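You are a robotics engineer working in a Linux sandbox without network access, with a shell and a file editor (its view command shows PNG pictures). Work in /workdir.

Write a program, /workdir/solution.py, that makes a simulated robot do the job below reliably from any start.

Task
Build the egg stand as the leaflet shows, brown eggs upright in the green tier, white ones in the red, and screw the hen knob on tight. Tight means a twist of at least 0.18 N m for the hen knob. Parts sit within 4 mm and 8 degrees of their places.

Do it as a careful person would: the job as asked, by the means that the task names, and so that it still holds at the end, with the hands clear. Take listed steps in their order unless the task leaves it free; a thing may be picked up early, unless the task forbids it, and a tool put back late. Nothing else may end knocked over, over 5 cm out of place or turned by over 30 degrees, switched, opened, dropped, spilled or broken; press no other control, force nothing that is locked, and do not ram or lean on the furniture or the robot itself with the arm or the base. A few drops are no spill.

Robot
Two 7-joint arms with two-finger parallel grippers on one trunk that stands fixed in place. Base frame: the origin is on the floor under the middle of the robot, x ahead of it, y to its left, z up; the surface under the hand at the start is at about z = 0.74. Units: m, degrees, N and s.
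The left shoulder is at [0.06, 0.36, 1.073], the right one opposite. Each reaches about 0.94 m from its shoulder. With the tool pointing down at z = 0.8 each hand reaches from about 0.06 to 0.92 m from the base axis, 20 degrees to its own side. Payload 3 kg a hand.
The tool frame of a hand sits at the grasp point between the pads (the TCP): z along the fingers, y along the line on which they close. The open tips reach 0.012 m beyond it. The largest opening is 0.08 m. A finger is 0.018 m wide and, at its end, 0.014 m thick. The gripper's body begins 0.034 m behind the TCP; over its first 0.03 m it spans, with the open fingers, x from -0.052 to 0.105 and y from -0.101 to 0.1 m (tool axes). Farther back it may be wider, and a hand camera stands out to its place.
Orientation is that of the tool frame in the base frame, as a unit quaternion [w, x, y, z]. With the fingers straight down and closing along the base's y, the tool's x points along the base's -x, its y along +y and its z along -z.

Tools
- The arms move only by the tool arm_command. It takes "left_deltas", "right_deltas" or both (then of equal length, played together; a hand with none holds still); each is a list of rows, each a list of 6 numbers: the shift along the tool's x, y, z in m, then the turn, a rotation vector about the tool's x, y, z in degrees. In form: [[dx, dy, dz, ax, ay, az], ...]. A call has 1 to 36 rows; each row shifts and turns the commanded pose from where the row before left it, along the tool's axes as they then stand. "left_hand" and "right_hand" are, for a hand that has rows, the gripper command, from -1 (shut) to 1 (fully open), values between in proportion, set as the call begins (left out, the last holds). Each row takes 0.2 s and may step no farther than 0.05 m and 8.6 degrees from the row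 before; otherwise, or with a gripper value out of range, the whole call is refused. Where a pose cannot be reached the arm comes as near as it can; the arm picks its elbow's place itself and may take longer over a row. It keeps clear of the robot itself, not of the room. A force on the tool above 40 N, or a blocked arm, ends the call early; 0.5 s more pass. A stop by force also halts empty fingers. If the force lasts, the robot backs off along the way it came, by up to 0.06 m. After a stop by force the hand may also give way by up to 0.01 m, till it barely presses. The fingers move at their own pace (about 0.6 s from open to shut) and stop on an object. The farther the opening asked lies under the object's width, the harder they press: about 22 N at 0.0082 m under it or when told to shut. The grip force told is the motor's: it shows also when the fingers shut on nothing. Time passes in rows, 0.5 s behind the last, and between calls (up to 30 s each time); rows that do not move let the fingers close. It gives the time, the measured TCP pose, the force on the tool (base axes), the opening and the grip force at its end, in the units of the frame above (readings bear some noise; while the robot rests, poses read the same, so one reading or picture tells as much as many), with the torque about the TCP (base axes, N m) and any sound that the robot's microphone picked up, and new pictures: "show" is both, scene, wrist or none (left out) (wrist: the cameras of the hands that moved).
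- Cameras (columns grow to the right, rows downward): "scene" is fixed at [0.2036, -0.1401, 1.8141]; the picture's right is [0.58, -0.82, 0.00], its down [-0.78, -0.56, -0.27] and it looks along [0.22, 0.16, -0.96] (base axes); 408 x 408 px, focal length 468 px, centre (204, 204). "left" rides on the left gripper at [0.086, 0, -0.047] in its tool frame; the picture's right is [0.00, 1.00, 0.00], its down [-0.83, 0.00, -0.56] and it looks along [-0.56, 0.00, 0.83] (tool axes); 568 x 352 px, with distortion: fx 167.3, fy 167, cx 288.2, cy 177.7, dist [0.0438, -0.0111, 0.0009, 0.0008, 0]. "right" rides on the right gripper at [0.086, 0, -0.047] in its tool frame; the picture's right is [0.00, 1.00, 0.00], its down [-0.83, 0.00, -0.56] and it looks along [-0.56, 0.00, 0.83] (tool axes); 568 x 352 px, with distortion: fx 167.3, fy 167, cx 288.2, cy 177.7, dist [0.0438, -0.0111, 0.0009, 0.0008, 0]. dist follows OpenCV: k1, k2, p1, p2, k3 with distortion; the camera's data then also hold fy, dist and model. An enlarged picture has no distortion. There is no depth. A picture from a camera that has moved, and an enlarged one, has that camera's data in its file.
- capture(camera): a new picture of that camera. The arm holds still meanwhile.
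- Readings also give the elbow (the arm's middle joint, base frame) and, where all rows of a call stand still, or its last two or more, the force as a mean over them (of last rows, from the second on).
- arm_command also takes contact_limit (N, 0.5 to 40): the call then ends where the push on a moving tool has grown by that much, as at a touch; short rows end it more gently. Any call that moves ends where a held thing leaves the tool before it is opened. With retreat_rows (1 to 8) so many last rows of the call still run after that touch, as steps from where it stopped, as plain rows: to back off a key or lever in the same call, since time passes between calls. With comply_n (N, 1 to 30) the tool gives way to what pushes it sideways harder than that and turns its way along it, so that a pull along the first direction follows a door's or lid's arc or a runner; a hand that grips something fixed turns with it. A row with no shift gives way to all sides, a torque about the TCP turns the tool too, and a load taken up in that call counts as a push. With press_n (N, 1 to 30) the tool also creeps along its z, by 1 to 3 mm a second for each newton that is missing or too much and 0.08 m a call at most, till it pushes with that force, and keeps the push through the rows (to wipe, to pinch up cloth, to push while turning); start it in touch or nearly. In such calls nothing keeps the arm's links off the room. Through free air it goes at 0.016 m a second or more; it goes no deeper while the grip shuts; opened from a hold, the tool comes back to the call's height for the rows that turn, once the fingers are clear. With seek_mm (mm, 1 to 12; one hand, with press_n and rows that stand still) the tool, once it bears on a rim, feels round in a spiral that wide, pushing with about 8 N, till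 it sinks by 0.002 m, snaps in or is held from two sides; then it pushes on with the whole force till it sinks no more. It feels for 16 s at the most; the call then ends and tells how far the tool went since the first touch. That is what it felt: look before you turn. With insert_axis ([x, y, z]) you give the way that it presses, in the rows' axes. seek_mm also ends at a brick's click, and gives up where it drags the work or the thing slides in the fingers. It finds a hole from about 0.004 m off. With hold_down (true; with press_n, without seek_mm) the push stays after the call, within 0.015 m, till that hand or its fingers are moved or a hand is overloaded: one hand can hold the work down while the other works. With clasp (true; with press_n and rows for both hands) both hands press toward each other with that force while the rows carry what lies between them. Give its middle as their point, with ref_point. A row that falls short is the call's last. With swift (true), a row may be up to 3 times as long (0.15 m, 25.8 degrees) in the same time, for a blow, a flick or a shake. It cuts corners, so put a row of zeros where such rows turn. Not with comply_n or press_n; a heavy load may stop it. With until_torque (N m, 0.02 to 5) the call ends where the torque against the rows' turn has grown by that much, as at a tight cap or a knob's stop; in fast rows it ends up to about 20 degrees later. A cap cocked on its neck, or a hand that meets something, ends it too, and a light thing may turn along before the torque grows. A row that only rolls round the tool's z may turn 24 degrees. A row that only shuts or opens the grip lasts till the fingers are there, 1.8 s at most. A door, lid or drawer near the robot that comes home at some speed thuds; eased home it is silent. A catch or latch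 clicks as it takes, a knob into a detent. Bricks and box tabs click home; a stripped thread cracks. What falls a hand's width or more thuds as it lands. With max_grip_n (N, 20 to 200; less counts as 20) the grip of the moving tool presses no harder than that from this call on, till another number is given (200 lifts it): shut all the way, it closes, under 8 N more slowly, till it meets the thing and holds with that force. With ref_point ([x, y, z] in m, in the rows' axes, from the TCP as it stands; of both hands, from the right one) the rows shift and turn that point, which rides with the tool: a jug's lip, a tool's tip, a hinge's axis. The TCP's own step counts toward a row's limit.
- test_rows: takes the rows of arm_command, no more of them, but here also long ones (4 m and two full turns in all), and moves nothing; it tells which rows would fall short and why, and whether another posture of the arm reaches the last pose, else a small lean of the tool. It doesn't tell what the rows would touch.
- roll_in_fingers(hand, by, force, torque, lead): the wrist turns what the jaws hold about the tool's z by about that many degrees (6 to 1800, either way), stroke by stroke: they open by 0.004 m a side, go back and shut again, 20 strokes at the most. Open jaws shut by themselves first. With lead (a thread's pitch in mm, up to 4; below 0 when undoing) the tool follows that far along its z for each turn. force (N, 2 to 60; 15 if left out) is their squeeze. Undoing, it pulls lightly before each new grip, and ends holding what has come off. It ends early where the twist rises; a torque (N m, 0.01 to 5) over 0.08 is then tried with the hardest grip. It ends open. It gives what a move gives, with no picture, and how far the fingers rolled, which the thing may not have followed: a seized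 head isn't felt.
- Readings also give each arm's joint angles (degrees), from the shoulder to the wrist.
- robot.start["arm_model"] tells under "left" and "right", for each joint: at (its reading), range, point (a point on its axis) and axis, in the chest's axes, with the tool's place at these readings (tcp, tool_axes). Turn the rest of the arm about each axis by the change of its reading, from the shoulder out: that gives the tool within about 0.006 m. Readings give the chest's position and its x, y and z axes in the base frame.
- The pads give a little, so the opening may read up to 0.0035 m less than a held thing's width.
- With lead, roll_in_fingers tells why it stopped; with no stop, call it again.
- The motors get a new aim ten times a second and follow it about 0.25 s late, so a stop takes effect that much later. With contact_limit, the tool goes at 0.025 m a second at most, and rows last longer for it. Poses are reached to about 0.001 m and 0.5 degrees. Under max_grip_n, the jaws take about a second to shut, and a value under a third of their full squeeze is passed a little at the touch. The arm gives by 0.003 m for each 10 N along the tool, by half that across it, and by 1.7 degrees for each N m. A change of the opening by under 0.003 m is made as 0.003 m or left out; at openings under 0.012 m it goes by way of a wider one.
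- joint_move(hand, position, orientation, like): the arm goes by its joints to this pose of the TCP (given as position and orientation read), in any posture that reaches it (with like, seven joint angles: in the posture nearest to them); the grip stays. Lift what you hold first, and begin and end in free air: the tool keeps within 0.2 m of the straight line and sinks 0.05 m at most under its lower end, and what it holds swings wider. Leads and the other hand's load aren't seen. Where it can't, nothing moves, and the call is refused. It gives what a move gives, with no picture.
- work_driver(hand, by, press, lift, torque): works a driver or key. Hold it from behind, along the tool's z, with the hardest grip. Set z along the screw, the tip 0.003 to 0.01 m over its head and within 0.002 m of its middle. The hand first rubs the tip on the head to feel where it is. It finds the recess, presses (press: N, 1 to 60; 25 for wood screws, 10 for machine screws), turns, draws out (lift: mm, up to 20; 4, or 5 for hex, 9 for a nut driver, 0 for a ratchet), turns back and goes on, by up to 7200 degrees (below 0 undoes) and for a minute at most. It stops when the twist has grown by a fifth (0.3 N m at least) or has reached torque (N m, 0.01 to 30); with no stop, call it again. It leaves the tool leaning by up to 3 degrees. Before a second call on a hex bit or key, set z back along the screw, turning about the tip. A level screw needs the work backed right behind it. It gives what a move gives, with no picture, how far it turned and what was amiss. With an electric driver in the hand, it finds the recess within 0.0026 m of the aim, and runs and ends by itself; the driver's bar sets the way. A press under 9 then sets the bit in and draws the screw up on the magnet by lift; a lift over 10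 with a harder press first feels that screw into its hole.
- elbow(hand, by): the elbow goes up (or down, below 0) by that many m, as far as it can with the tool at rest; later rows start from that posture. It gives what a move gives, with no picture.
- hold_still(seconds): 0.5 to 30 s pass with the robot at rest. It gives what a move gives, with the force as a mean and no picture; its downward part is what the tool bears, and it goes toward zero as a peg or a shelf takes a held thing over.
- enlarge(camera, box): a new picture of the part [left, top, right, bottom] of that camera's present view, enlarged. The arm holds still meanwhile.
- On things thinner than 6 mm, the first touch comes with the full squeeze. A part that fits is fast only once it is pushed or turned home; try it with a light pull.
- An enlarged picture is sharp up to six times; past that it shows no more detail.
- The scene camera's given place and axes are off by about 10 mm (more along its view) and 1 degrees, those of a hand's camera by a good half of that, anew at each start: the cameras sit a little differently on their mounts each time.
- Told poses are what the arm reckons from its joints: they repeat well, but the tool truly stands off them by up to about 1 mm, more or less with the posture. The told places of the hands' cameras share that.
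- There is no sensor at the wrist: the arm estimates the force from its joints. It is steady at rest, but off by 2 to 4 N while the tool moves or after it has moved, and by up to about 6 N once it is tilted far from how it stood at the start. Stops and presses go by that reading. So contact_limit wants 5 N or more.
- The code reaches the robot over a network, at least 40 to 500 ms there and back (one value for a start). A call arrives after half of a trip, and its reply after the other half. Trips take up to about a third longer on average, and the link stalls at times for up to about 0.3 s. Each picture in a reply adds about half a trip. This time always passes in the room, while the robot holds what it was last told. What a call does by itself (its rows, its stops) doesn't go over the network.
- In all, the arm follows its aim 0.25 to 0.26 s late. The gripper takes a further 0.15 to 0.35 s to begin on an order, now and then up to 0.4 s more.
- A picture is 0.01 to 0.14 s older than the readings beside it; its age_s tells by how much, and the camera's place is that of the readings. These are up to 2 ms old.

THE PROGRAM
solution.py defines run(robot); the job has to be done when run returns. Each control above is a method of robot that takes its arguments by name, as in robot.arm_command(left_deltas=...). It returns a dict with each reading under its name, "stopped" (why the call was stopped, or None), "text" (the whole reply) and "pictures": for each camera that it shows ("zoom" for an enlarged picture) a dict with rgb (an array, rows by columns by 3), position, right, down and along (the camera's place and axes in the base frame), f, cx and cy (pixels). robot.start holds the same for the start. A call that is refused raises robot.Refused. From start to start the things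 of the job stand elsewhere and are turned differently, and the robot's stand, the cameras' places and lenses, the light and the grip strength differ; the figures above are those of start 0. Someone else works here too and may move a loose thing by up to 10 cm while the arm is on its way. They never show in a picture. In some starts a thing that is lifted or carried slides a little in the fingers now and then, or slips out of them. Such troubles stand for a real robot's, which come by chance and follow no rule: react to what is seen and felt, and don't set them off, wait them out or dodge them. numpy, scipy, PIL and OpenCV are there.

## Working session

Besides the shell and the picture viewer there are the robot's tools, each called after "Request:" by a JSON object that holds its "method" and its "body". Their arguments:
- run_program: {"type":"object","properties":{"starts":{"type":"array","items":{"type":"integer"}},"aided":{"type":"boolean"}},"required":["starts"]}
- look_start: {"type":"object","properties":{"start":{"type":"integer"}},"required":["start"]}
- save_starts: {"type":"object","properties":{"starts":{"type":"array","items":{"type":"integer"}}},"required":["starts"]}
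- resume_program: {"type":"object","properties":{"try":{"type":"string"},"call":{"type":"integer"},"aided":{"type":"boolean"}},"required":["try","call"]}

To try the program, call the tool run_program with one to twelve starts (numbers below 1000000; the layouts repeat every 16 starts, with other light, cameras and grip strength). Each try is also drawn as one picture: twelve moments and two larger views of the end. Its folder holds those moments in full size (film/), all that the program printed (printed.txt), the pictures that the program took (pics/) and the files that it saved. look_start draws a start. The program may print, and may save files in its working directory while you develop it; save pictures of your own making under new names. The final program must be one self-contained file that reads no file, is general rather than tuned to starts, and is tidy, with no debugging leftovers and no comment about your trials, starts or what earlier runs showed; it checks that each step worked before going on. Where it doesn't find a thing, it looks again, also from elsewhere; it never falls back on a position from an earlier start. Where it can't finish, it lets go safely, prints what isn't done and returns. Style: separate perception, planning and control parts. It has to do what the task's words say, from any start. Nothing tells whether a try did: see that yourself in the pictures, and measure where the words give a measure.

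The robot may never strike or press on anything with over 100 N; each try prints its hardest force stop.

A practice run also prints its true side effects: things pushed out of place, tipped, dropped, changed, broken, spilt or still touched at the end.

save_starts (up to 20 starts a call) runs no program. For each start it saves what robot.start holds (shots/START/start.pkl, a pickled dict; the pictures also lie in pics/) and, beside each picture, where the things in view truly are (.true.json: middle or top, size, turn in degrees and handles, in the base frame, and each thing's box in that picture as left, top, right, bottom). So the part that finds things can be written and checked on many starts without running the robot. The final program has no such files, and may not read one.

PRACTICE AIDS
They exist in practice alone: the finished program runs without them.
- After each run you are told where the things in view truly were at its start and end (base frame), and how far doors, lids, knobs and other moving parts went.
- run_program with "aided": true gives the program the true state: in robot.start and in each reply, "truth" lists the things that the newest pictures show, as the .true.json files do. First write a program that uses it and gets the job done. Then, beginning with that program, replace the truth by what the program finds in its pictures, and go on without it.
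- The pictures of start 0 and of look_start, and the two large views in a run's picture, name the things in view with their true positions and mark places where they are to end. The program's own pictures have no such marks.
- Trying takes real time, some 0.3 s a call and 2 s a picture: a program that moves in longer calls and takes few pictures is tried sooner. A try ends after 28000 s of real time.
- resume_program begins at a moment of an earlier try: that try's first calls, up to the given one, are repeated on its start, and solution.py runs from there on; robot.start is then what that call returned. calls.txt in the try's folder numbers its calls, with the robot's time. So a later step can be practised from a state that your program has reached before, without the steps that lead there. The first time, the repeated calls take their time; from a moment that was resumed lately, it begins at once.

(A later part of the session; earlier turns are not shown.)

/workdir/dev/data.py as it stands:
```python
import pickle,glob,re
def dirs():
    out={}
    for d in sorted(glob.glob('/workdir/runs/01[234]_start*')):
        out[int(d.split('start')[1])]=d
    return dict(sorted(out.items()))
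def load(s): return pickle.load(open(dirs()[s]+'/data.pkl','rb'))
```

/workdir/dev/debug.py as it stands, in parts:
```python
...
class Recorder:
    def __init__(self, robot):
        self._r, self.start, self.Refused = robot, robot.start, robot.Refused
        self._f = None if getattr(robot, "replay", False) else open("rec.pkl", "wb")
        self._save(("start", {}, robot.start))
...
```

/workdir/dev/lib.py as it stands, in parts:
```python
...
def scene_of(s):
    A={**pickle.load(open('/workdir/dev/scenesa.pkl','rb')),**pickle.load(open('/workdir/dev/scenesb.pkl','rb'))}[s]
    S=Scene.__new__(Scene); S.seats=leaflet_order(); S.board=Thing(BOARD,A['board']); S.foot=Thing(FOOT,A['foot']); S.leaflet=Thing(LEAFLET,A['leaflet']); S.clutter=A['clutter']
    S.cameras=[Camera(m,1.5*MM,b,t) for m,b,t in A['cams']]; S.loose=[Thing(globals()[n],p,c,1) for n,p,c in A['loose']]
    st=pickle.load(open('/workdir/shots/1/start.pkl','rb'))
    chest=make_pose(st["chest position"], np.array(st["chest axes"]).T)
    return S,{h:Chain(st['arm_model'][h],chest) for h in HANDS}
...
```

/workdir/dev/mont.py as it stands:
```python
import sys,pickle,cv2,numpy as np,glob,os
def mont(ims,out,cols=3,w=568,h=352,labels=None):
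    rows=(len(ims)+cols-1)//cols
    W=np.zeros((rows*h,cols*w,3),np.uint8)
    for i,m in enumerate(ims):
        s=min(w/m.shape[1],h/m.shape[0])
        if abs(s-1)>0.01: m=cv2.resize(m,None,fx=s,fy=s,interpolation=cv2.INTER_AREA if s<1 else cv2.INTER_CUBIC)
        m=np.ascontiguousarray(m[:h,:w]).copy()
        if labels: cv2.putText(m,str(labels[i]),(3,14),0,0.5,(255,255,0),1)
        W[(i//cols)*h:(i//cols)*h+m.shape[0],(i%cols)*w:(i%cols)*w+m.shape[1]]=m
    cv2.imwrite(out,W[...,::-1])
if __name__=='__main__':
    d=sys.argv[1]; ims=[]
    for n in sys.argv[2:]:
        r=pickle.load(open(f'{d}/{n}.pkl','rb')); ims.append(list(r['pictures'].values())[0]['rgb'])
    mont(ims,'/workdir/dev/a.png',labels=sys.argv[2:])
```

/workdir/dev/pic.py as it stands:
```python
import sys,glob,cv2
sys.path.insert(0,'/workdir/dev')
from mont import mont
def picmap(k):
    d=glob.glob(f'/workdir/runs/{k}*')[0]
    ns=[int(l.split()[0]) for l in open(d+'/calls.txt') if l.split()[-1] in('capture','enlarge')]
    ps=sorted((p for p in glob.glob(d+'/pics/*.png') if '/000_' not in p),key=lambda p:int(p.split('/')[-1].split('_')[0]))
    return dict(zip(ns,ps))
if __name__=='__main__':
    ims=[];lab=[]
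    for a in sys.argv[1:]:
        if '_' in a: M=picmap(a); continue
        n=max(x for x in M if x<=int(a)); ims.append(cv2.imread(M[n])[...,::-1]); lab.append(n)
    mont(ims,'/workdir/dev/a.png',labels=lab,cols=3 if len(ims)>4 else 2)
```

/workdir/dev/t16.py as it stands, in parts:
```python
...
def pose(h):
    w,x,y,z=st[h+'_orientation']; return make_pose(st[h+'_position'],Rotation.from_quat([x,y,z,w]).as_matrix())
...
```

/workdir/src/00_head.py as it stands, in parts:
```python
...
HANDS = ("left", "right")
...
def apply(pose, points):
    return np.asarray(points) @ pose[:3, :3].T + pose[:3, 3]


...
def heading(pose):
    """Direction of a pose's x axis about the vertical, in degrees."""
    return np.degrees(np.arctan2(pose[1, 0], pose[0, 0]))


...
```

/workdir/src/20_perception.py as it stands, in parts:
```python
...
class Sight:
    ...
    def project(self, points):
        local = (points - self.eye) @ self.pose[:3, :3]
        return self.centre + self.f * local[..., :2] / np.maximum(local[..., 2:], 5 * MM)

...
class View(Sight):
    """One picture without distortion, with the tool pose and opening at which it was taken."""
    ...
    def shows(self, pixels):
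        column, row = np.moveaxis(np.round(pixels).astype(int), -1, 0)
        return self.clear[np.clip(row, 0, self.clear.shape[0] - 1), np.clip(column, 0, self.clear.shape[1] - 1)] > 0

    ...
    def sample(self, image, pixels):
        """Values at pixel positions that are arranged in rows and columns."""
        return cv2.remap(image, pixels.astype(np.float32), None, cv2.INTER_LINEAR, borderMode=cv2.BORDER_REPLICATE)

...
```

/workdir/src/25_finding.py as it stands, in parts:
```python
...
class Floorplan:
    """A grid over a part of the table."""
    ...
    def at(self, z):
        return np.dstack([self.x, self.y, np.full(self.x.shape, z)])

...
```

```bash
cd /workdir; sed -i 's/None if getattr(robot, "replay", False) else/None if "REPLAY_LOG" in os.environ else/' dev/debug.py; grep -n "STOP\|TROUBLE" runs/017_start34/log.txt | cut -c1-175 | head -8; sed -n 83,87p runs/017_start48/calls.txt | tr '\n' ';'; ls runs/017_start48/film | tr '\n' ' '; python - <<'EOF'
import sys,glob,cv2,json; sys.path.insert(0,'dev')
from mont import mont
from pic import picmap
M=picmap('017_start48'); ns=[n for n in M if n<88]
for n in ns[-3:]:
    j=json.load(open(M[n][:-3]+'json')); print(n,j['position'],j['along'])
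f=sorted(glob.glob('runs/017_start48/film/*'))
ims=[cv2.imread(p)[...,::-1] for p in ['runs/017_start48/pics/000_scene.png',f[0],f[1],M[ns[5]],M[ns[6]],M[ns[7]]]]
mont(ims,'dev/a.png',h=420)
EOF
```

```text
52:[156 283] !!! TROUBLE the part is not where it was
124:[276 502] !!! TROUBLE the stand is not where it was
126:[278 510]       arm_ l contact_limit=5 [648.8 287.1 784.1] w27.9 F[-2.  -0.2  0.7] Tz-0.04 STOP stopped in row 9 (left hand): the force on th
143:[299 542] !!! TROUBLE the stand is not where it was
145:[301 550]       arm_ l contact_limit=5 [649.8 287.2 783.7] w27.9 F[-0.9  0.2 -0.2] Tz0.05 STOP stopped in row 9 (left hand): the force on th
162:[322 582] !!! TROUBLE the stand is not where it was
164:[324 590]       arm_ l contact_limit=5 [649.8 287.1 783.6] w27.9 F[-1.  -0.3 -0.9] Tz0.14 STOP stopped in row 9 (left hand): the force on th
181:[345 624] !!! TROUBLE the stand is not where it was
83 181.0 s joint_move;84 181.2 s enlarge;85 187.1 s joint_move;86 187.3 s enlarge;87 189.2 s joint_move;00_0s.png 01_48s.png 02_120s.png 03_187s.png 04_304s.png 05_501s.png 06_783s.png 07_1019s.png 08_1252s.png 09_1468s.png 10_1809s.png 11_2125s.png 82 [0.3977, 0.6173, 1.0078] [0.4865, -0.2791, -0.828]
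84 [0.7366, 0.7015, 1.0073] [-0.2836, -0.486, -0.8267]
86 [0.6045, 0.6089, 1.0081] [-0.4871, -0.2801, -0.8272]
```

View /workdir/dev/a.png

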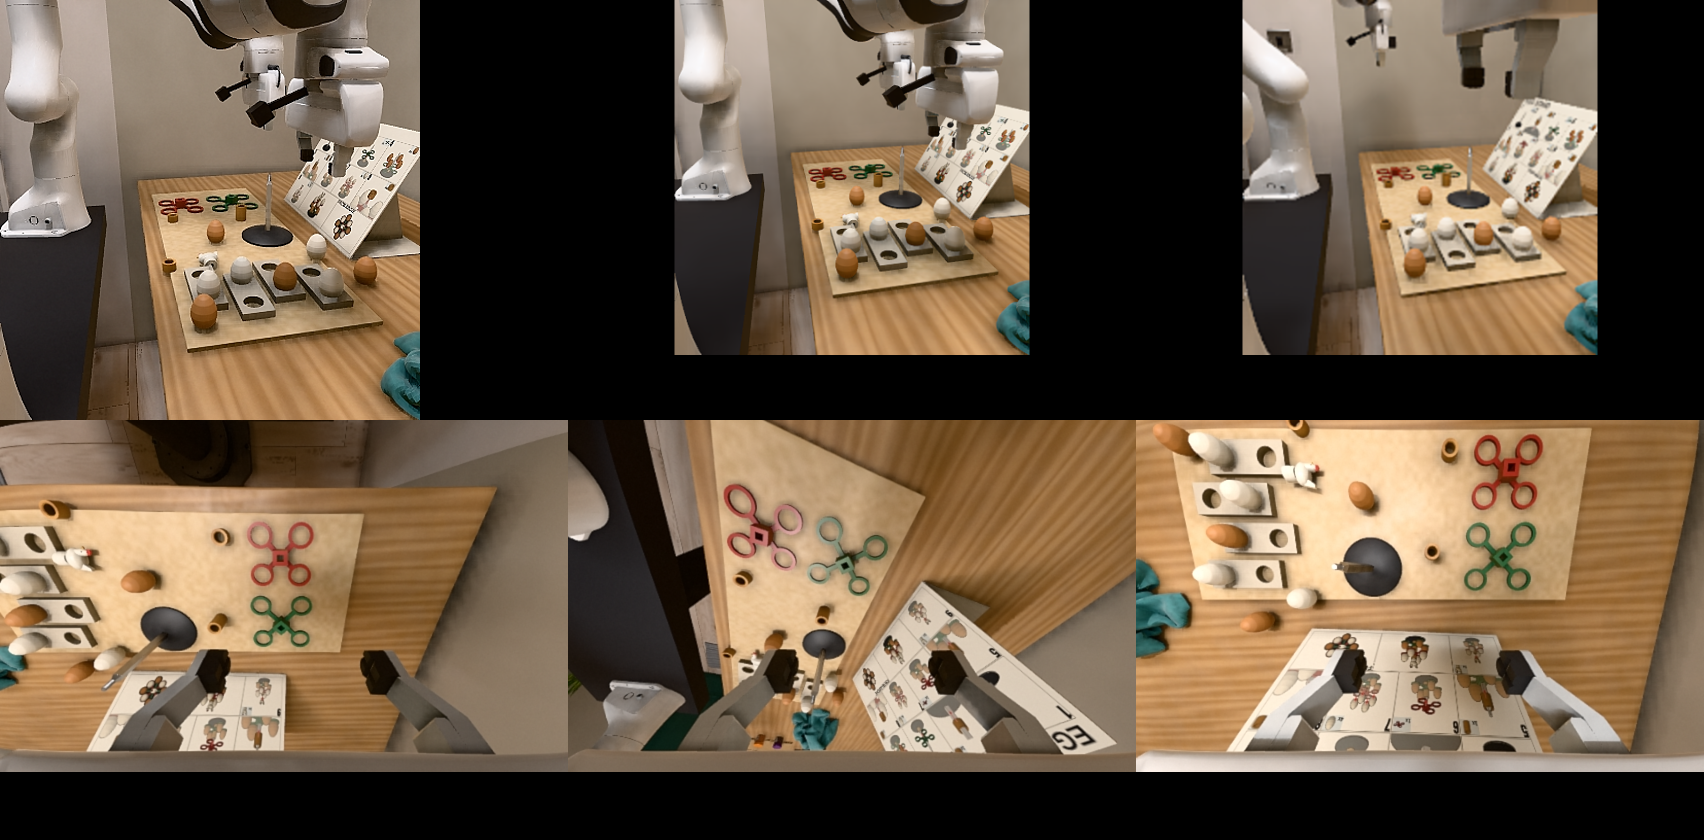

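```bash
cd /workdir/dev; pkill -f snap.py; cat > t17.py <<'EOF'
from lib import *
ims=[];lab=[]
for s in [0,*range(17,32)]:
    D=load(s); S,_=scene_of(s); cams=dict(zip(HANDS,S.cameras))
    V=[View(e['pic'],cams[e['hand']],e['tool'],e['opening']) for e in D['data'] if e['tag']=='survey']
    P=Floorplan((-0.35,-0.9),(0.75,0.9)); pts=apply(S.board.pose,P.at(-0.009))
    acc=[]
    for v in V:
        px=v.project(pts); front=((pts-v.eye)@v.pose[:3,2])>0.05; im=v.sample(v.rgb,px); im[~(v.shows(px)&front)]=np.nan; acc.append(im)
    import warnings; warnings.simplefilter('ignore')
    im=np.nan_to_num(np.nanmedian(acc,0)).astype('u1')[::-1,::-1].copy()
    for y in (0.5,0.6,0.7,-0.5,-0.7): c=int((0.9-y)/0.004); im[::4,c]=(0,255,255)
    ims.append(im); lab.append(f"{s%16} {S.board.pose[:2,3]} {heading(S.board.pose):.0f}")
mont(ims,'a.png',cols=4,w=450,h=275,labels=lab)
EOF
OMP_NUM_THREADS=1 python t17.py
```

```text
(no output)
```

View /workdir/dev/a.png

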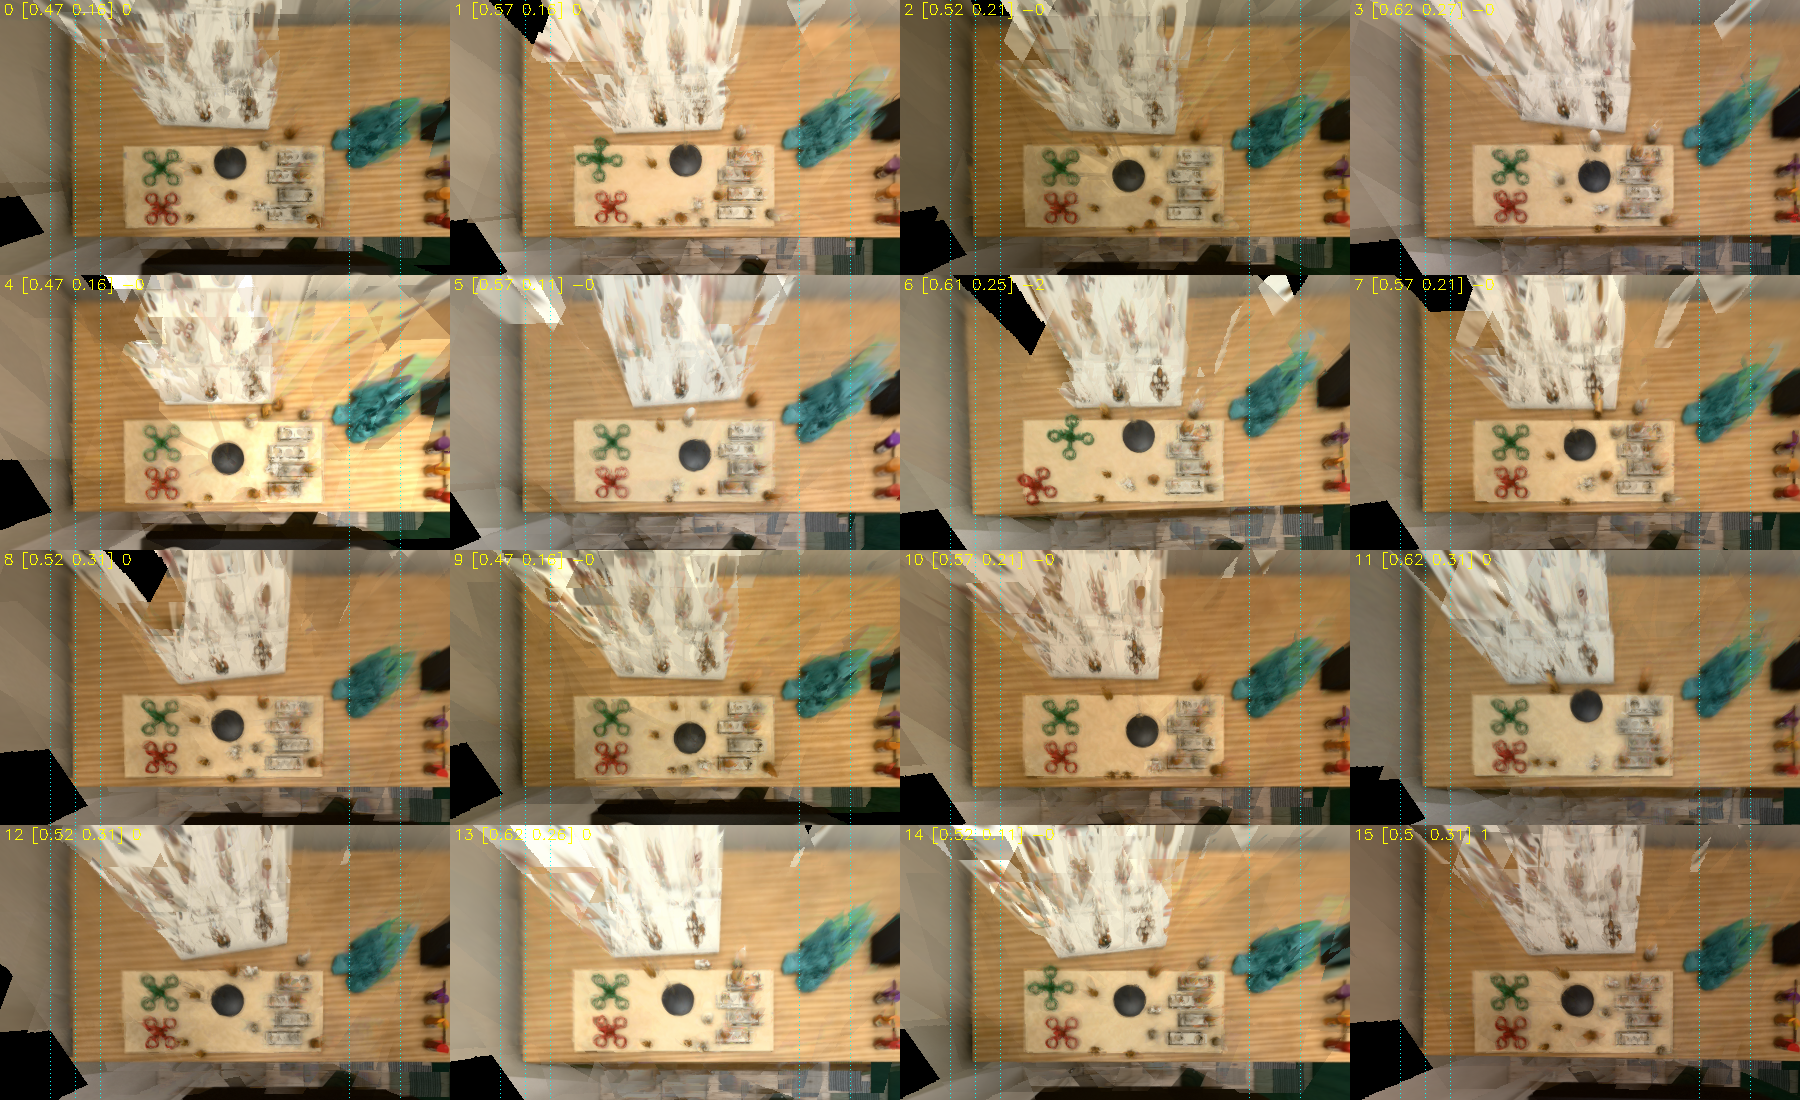

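```bash
cd /workdir; f() { sed 's/STOP stopped in row \([0-9]*\) ([a-z]* hand): the force on th.*/STOP\1/; s/arm_ //; s/contact_limit/cl/; s/  */ /g; s/ F\[[^]]*\]//; s/ Tz[-0-9.]*//; s/foot: \[[^]]*\] t0.0 s0.00//' | cut -c1-150; }; grep -c "" runs/017_start34/log.txt; grep "STOP" runs/017_start34/log.txt | grep -v "contact_limit" | f | head -3; grep -A12 "ADVANCE long" runs/017_start34/log.txt | head -13| f;  grep -A12 "ADVANCE red" runs/017_start34/log.txt | head -14 | f; echo; sed -n 44,91p runs/017_start48/log.txt | grep -v "decide\|=== " | f
```

```text
616
[262 478] === ADVANCE long collar
[262 478] decide(0s) to_seat l c0.8 w29/45 L0>0 long_collar:b [648.8 285.2 769.8] t0 -> [560. 190.9 843.9]
[266 484] anew(0s) to_seat l c0.8 w29/45 L0>0 long_collar:b [648.6 286.1 769.8] t0 -> [560. 190.9 843.9] | long_collar:b [649 286 770] t0.0 s0.80 ERR[
[269 489] confirm True long_collar:b [649 286 770] t0.0 s0.80 ERR[0.1 1.3 0.8] tt0
[270 491] l left_hand=0.12 [648.3 286. 843.4] w44.6 
[272 495] l cl=8 [649.1 286.2 784.1] w44.6 
[273 496] l left_hand=-1 [649. 286.2 784.1] w27.9 
[276 502] in hand shift[-0.4 0.2 0.3] turn0.1 long_collar:b [560 191 938] t0.0 s0.75 ERR[-0.1 1.5 0.2] tt0
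[276 502] stand False  ERR[-0.6 1.9 0.7] tt0 dyaw-0.7 | tier t0.3 tw0.7
[276 502] !!! TROUBLE the stand is not where it was
[276 502] === RECOVER
[278 510] l cl=5 [648.8 287.1 784.1] w27.9 STOP9
[279 510] l left_hand=-0.0025 [648.8 287.1 784. ] w40.0 
[447 798] === ADVANCE red tier
[447 798] decide(0s) to_seat l c1.4 w28/44 L10>10 red_tier:r [434.5 451. 761.8] t0 -> [559.6 191.3 856.9]
[451 807] anew(0s) to_seat l c1.4 w28/44 L10>10 red_tier:r [434.4 450.6 761.8] t0 -> [559.6 191.3 856.9] | red_tier:r [434 451 762] t0.0 s0.82 ERR[-0.
[453 813] confirm True red_tier:r [434 451 762] t0.0 s0.82 ERR[-1. 0.7 0.8] tt0 dyaw-0.1
[454 815] l left_hand=0.1 [435.4 450.3 829.9] w43.7 
[456 819] l cl=8 [435.2 450.9 770.3] w43.7 
[457 820] l left_hand=-1 [435.1 451. 770.3] w27.9 
[460 826] in hand shift[ 0.5 0.3 -0.3] turn0.4 red_tier:r [560 191 930] t0.5 s0.74 ERR[-0.6 1.4 0.8] tt0 dyaw-0.4
[460 826] stand False  ERR[-0.1 1. 0.7] tt0 dyaw-0.7 | tier t0.2 tw0.5
[460 826] !!! TROUBLE the stand is not where it was
[460 826] === RECOVER
[462 833] l cl=5 [435.3 452.2 771. ] w27.9 
[463 834] l left_hand=-0.0025 [435.2 452.1 770.9] w39.7 
--

[165 346] r right_hand=0.45 [432.5 129.1 836.1] w57.5 
[167 349] r cl=8 [431.9 129.6 777.1] w57.5 
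[168 351] r right_hand=-1 [431.9 129.6 777.2] w41.1 
[171 357] in hand shift[-2.4 -0.5 -0.1] turn15.6 egg:b [623 113 851] t15.6 s0.72 ERR[ 3. -0.2 -0.4] tt0
[171 357] stand True  ERR[ 0.1 -0.1 0.1] tt0 dyaw0.3 | tier t0.0 tw0.2
[173 361] r cl=5 [618.9 112.4 818.4] w41.1 STOP stopped in row 8 (right hand): the force on t
[175 363] r cl=5 [617.4 114. 822.3] w41.1 STOP stopped in row 2 (right hand): the force on t
[177 365] in hand shift[-0.6 -0.1 0.1] turn0.2 egg:b [621 114 850] t0.3 s0.75 ERR[3.5 0.8 1. ] tt16
[177 365] stand True  ERR[-0.1 0. 0.1] tt0 dyaw0.3 | tier t0.1 tw0.2
[179 368] r cl=5 [617.5 113.2 822.1] w41.1 STOP stopped in row 7 (right hand): the force on t
[181 370] r cl=5 [616.1 113. 822.2] w41.1 STOP stopped in row 3 (right hand): the force on t
[183 372] in hand shift[-0.1 -0. 0. ] turn0.1 egg:b [620 113 849] t0.3 s0.77 ERR[3.4 0.2 0.3] tt15
[183 372] stand True  ERR[-0.1 0.1 0.1] tt0 dyaw0.3 | tier t0.0 tw0.2
[185 376] r cl=5 [616.8 113.5 822.2] w41.1 STOP stopped in row 7 (right hand): the force on t
[187 378] r cl=5 [617.4 112.4 821.8] w41.1 STOP stopped in row 3 (right hand): the force on t
[187 378] !!! TROUBLE the brown egg does not go down
[189 385] r cl=5 [431.3 130.2 777.9] w41.1 STOP stopped in row 9 (right hand): the force on t
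[190 386] r right_hand=0.33 [431.3 130.3 777.9] w53.0 
[193 392] r right_hand=1 [431.8 130.8 959.3] w79.9 
[197 397] stand True  ERR[ 0.3 -0.2 0.1] tt0 dyaw0.3 | tier t0.1 tw0.1
[197 397] seated? brown egg False off[-10.4 2.1 -7.9] egg:b [611 115 802] t85.1 s0.53 ERR[-11.1 115.5 24.7] tt0
[202 408] anew(1s) aside r c6.6 w42/58 L44>57 egg:b [611.1 114.9 801. ] t99 -> [378.1 240.1 748.9] | egg:b [611 115 801] t99.0 s0.15 ERR[-10.9 114.9 2
[206 417] confirm True egg:b [611 115 801] t99.0 s0.15 ERR[-10.8 114.6 24. ] tt0
[207 421] r right_hand=0.45 [610.1 114. 865.6] w57.1 
[209 425] r cl=8 [610.1 112.8 805.4] w57.1 
[210 428] r right_hand=-1 [610.3 113.7 806.1] w0.0 
[211 430] r right_hand=0.45 [610.9 113. 806.1] w58.1 
[211 430] !!! TROUBLE the fingers did not shut on the part
[213 434] r right_hand=1 [611.2 112.7 959.3] w79.9 
[217 439] stand False  ERR[-5.7 -1.2 0.1] tt0 dyaw-4.7 | tier t0.1 tw0.1
[217 439] find_foot  ERR[-0.7 0.1 -0. ] tt0 dyaw-1.0 yaw-17.0
[221 444] stand True  ERR[-0.3 0.4 -0. ] tt0 dyaw-1.0 | tier t0.1 tw-0.1
[221 444] seated? brown egg None
[226 456] anew(1s) aside l c5.3 w42/58 L15>0 egg:b [611.3 113.7 800.2] t105 -> [586.1 442.2 770.1] | egg:b [611 114 800] t105.2 s0.16 ERR[-10.7 113.7 
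[230 462] confirm False egg:b [611 114 800] t105.2 s0.16 ERR[-10.7 113.7 23.2] tt0
[230 462] !!! TROUBLE the part is not where it was
[235 470] stand True  ERR[-0.2 0.5 -0. ] tt0 dyaw-1.0 | tier t0.1 tw-0.1
[235 470] seated? brown egg None
[235 470] !!! TROUBLE no brown egg is found that a hand can take
```

```bash
cd /workdir; f() { sed 's/STOP stopped in row \([0-9]*\) ([a-z]* hand): the force on t.*/STOP\1/; s/arm_ //; s/contact_limit/cl/; s/  */ /g; s/ F\[[^]]*\]//; s/ Tz[-0-9.]*//; s/foot: \[[^]]*\] t0.0 s0.00//' | cut -c1-150; }; grep -n "ADVANCE hen" runs/017_start48/log.txt | head -3; awk '/ADVANCE hen/{c++} c>=1' runs/017_start48/log.txt | grep -v "seated?\|decide" | head -42 | f; grep STOP runs/017_start34/log.txt | grep -v "cl=5\|contact_limit=5" | f | head -4
```

```text
348:[634 1266] === ADVANCE hen knob
358:[653 1305] === ADVANCE hen knob
381:[690 1374] === ADVANCE hen knob
[634 1266] === ADVANCE hen knob
[639 1277] anew(1s) aside l c5.0 w40/56 L29>61 hen:w [393.1 22.1 762.5] t90 -> [364. 94.9 748.9] | hen:w [393 22 762] t89.5 s0.79 ERR[0.1 0.1 0.5] tt8
[642 1282] confirm True hen:w [393 21 762] t89.5 s0.79 ERR[-0.2 -0.7 0.5] tt89
[643 1284] l left_hand=0.4 [392.4 23. 828.6] w55.8 
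[645 1288] l cl=8 [391.5 22. 768.3] w55.8 
[646 1291] l left_hand=-1 [391.5 22.2 768.3] w38.8 
[649 1299] in hand shift[-2.6 -0.3 2.2] turn14.9 hen:w [365 95 815] t14.9 s0.56 ERR[ 0.6 0. -5.4] tt7
[651 1302] l cl=5 [361. 90.6 782.7] w38.8 
[652 1304] l left_hand=0.4 [361.1 90.7 782.8] w55.8 
[653 1305] === ADVANCE hen knob
[653 1305] search
[655 1308] l left_hand=1 [360.9 90.3 959.6] w79.9 
[665 1326] missing 0 []
[670 1335] anew(0s) to_seat r c0.4 w26/42 L0>0 hen:w [363.3 89.4 778.2] t0 -> [566.8 137.1 891.3] | hen:w [363 89 778] t0.0 s0.74 ERR[-0.7 1.4 0.2] tt
[673 1338] confirm True hen:w [364 88 778] t0.0 s0.74 ERR[-0.3 -0.4 0.2] tt0
[674 1342] r right_hand=0.05 [362.8 89.9 840.2] w44.2 
[676 1345] r cl=8 [363.4 87.5 780.5] w41.1 
[677 1348] r right_hand=-1 [363.4 87.4 780.6] w24.8 
[680 1354] in hand shift[ 0.1 -0.1 -0.3] turn0.8 hen:w [567 137 947] t0.2 s0.72 ERR[ 0. 0.1 -0.9] tt0
[680 1354] stand False  ERR[-0.2 0.1 0.1] tt0 dyaw-1.0 | tier t0.2 tw1.1 | tier t0.2 tw-0.5
[680 1354] !!! TROUBLE the stand is not where it was
[680 1354] === RECOVER
[682 1361] r cl=5 [363.9 89.1 780.4] w24.8 STOP9
[683 1362] r right_hand=-0.08 [363.9 89.1 780.5] w36.7 
[686 1368] r right_hand=1 [363.6 88.8 960.1] w79.6 
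[690 1374] stand True  ERR[0.1 0.4 0.1] tt0 dyaw-1.0 | tier t0.2 tw0.7 | tier t0.2 tw-0.7
[690 1374] === ADVANCE hen knob
[694 1380] anew(0s) to_seat r c0.4 w26/42 L0>0 hen:w [363.7 89.1 778.2] t0 -> [567.1 137.4 891.3] | hen:w [364 89 778] t0.0 s0.77 ERR[-0.3 0.1 0.2] tt
[697 1383] confirm True hen:w [364 89 778] t0.0 s0.77 ERR[0.2 0. 0.2] tt0
[698 1386] r right_hand=0.05 [362.9 89.5 839.3] w43.5 
[700 1390] r cl=8 [363.7 89.4 780.8] w43.5 
[701 1392] r right_hand=-1 [363.7 89.4 780.8] w24.8 
[704 1397] in hand shift[ 0. -0.2 -0.2] turn1.4 hen:w [568 137 947] t0.2 s0.67 ERR[-0.3 0.2 -0. ] tt0
[704 1397] stand False  ERR[0.1 0.4 0.1] tt0 dyaw-1.0 | tier t0.2 tw0.7 | tier t0.2 tw-0.7
[704 1397] !!! TROUBLE the stand is not where it was
[704 1397] === RECOVER
[706 1405] r cl=5 [364.1 89.1 780.7] w24.8 STOP9
[707 1406] r right_hand=-0.08 [364.1 89.1 780.7] w36.7 
[710 1411] r right_hand=1 [364.2 89.6 960.5] w79.9 
[714 1416] stand True  ERR[0.1 0.1 0.1] tt0 dyaw-1.0 | tier t0.2 tw0.7 | tier t0.2 tw-0.6
[714 1416] === ADVANCE hen knob
[718 1423] anew(0s) to_seat r c0.4 w26/42 L0>0 hen:w [364.9 89.1 778.2] t0 -> [567.1 137.1 891.3] | hen:w [365 89 778] t0.0 s0.77 ERR[-0.1 0.1 0.2] tt
```

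```bash
cd /workdir; python dev/pic.py 017_start48 171 649 680 406 017_start34 276 460
```

```text
(no output)
```

View /workdir/dev/a.png

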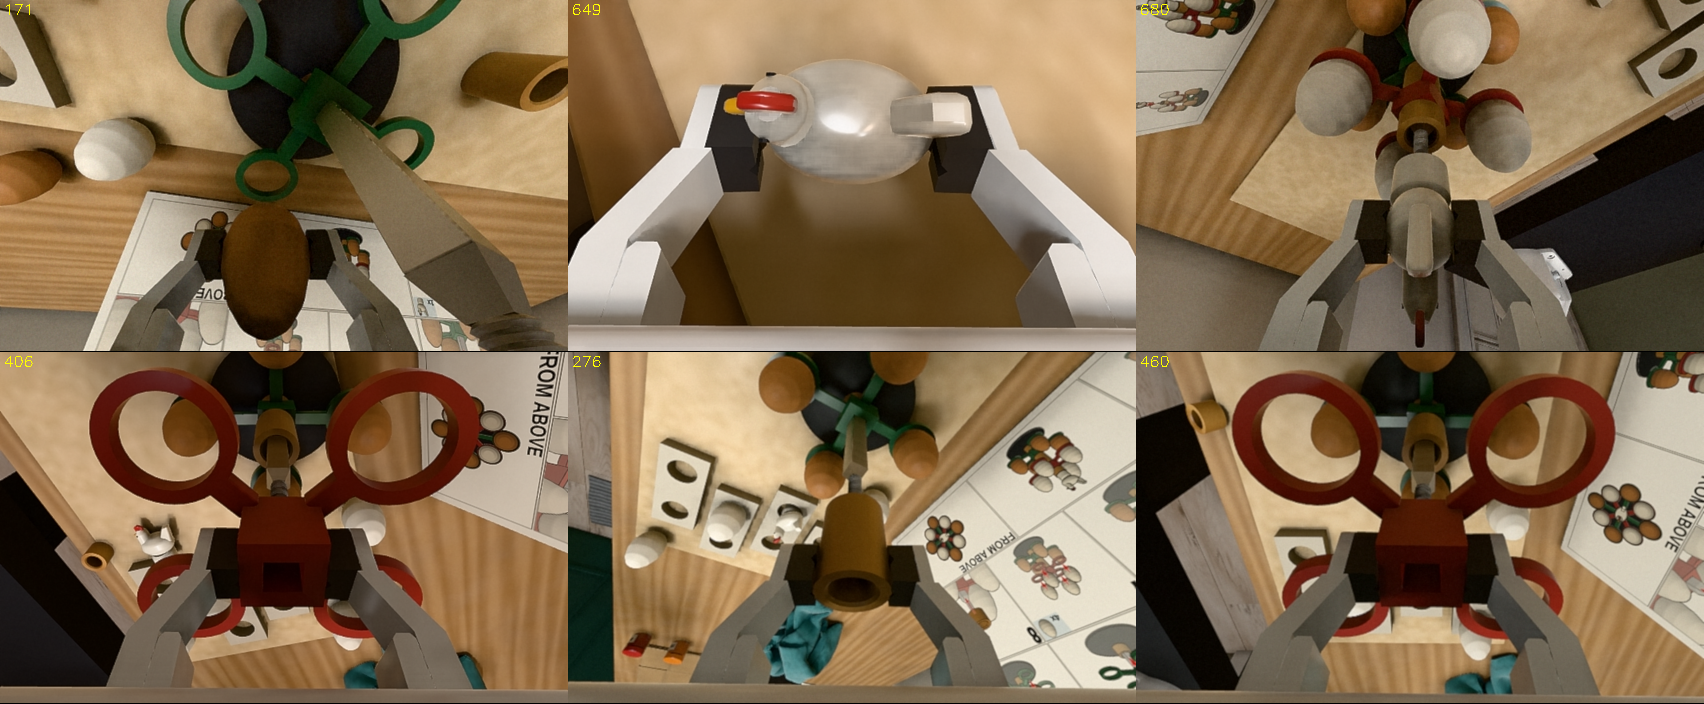

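```bash
cd /workdir; f() { sed 's/STOP stopped in row \([0-9]*\) ([a-z]* hand): the force on t.*/STOP\1/; s/arm_ //; s/contact_limit/cl/; s/  */ /g; s/ Tz[-0-9.]*//; s/foot: \[[^]]*\] t0.0 s0.00//' | cut -c1-150; }; grep STOP runs/017_start34/log.txt | f | cut -c1-75 | awk 'NR>6' | head -14; grep -n "confirm False" runs/017_start34/log.txt | cut -c1-120
```

```text
[485 875] l cl=5 [434.9 452.4 769.9] w27.9 F[-0.7 0.7 -1.5] STOP9
[508 916] l cl=5 [435.5 454. 769.9] w27.9 F[-1.1 -0.4 -1.7] STOP9
[623 1126] l cl=5 [439. 462.2 769.7] w27.9 F[-1.5 0.3 -0.6] STOP9
[646 1168] l cl=5 [439.5 463.7 770.4] w27.9 F[-1.7 -0.6 -0.5] STOP9
[669 1210] l cl=5 [439. 464.6 769.8] w27.9 F[-0.4 0.9 0. ] STOP9
[715 1292] l cl=5 [438.5 467.3 770.5] w27.9 F[-0.4 -0.2 -0.4] STOP9
[738 1334] l cl=5 [439.6 469.3 770. ] w27.9 F[ 0.7 0.7 -0.5] STOP9
[761 1376] l cl=5 [442. 471. 769.9] w27.9 F[-0.4 0.8 -0.4] STOP9
[784 1418] l cl=5 [442.9 472.1 769.6] w27.9 F[-1.4 0.5 1.2] STOP9
[807 1460] l cl=5 [443.7 474.4 770.5] w27.9 F[-1. 0.4 -1.5] STOP9
[853 1542] l cl=5 [446. 478.5 769.9] w27.9 F[-0.4 0. -1.3] STOP9
51:[156 283] confirm False egg:b [370 103 778] t0.0 s0.82 ERR[-62.1   3.3  10.2] tt105
```

```bash
cd /workdir; f() { sed 's/STOP stopped in row \([0-9]*\) ([a-z]* hand): the force on t.*/STOP\1/; s/arm_ //; s/contact_limit/cl/; s/  */ /g; s/ Tz[-0-9.]*//; s/foot: \[[^]]*\] t0.0 s0.00//' | cut -c1-165; }; sed -n 48,76p runs/017_start34/log.txt | grep -v "seated\|=== \|stand T" | f;  python dev/pic.py 017_start34 151 153 156 165
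```

```text
[148 268] decide(1s) to_seat r c1.4 w42/58 L0>0 egg:b [369.4 104.7 777.7] t0 -> [495.7 190.7 782.2]
[153 279] anew(1s) to_seat r c1.4 w42/58 L0>0 egg:b [369.9 103.3 778.2] t0 -> [495.7 190.7 782.2] | egg:b [370 103 778] t0.0 s0.82 ERR[-0.1 -0.7 1.2] tt0
[156 283] confirm False egg:b [370 103 778] t0.0 s0.82 ERR[-62.1 3.3 10.2] tt105
[156 283] !!! TROUBLE the part is not where it was
[161 290] decide(1s) to_seat r c1.5 w42/58 L0>0 egg:b [369.9 103.3 778.2] t0 -> [495.4 189.8 782.2]
[167 298] decide(10s) aside r c6.8 w42/58 L61>45 egg:b [431.7 99.3 770.6] t106 -> [ 555.8 -141.2 749.8]
[171 314] anew(10s) aside r c6.8 w42/58 L60>45 egg:b [431.3 99.1 770.6] t105 -> [ 555.8 -141.2 749.8] | egg:b [431 99 771] t105.0 s0.77 ERR[-0.7 -0.9 2.6] tt105
[175 329] confirm True egg:b [431 99 771] t105.0 s0.77 ERR[-0.7 -0.6 2.6] tt105
[176 331] r right_hand=0.45 [429.5 99.6 834. ] w57.0 F[ 0.6 -0.9 -0.1] 
[178 335] r cl=8 [429.5 99.8 775. ] w57.0 F[0.9 0.5 0.1] 
[179 337] r right_hand=-1 [429.5 99.7 775. ] w40.9 F[0.9 0.6 0.1] 
[182 346] in hand shift[-1.7 0.7 0.7] turn1.4 egg:b [ 556 -139 819] t1.7 s0.79 ERR[-0.5 -1.2 1.4] tt1
[184 349] r cl=5 [ 555.7 -147.7 777.9] w40.6 F[0.3 2.9 2.6] 
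[185 350] r right_hand=0.45 [ 555.7 -147.7 776.6] w57.7 F[ 0.5 1.3 -1.4] 
[186 352] decide(1s) to_seat l c1.5 w42/58 L1>0 egg:b [ 485.1 -101.4 781. ] t1 -> [495.4 189.8 782.2]
[192 363] anew(1s) to_seat l c1.5 w42/58 L0>0 egg:b [ 485. -101.3 781.7] t0 -> [495.4 189.8 782.2] | egg:b [ 485 -101 782] t0.5 s0.85 ERR[0. 0.7 0.7] tt0
[195 367] confirm True egg:b [ 485 -101 782] t0.4 s0.85 ERR[0.3 1. 0.8] tt0
[196 369] l left_hand=0.45 [ 485.8 -101.5 844. ] w57.7 F[-1.3 -0.3 -1.2] 
[198 373] l cl=8 [ 485.8 -101.2 784.9] w57.7 F[-0.9 1.3 0.2] 
[199 374] l left_hand=-1 [ 485.3 -101.2 784.6] w40.6 F[-0.8 0.8 0.6] 
[202 381] in hand shift[-0.4 0.3 0.3] turn0.1 egg:b [496 189 850] t0.4 s0.72 ERR[ 0. -0.1 0.5] tt0
```

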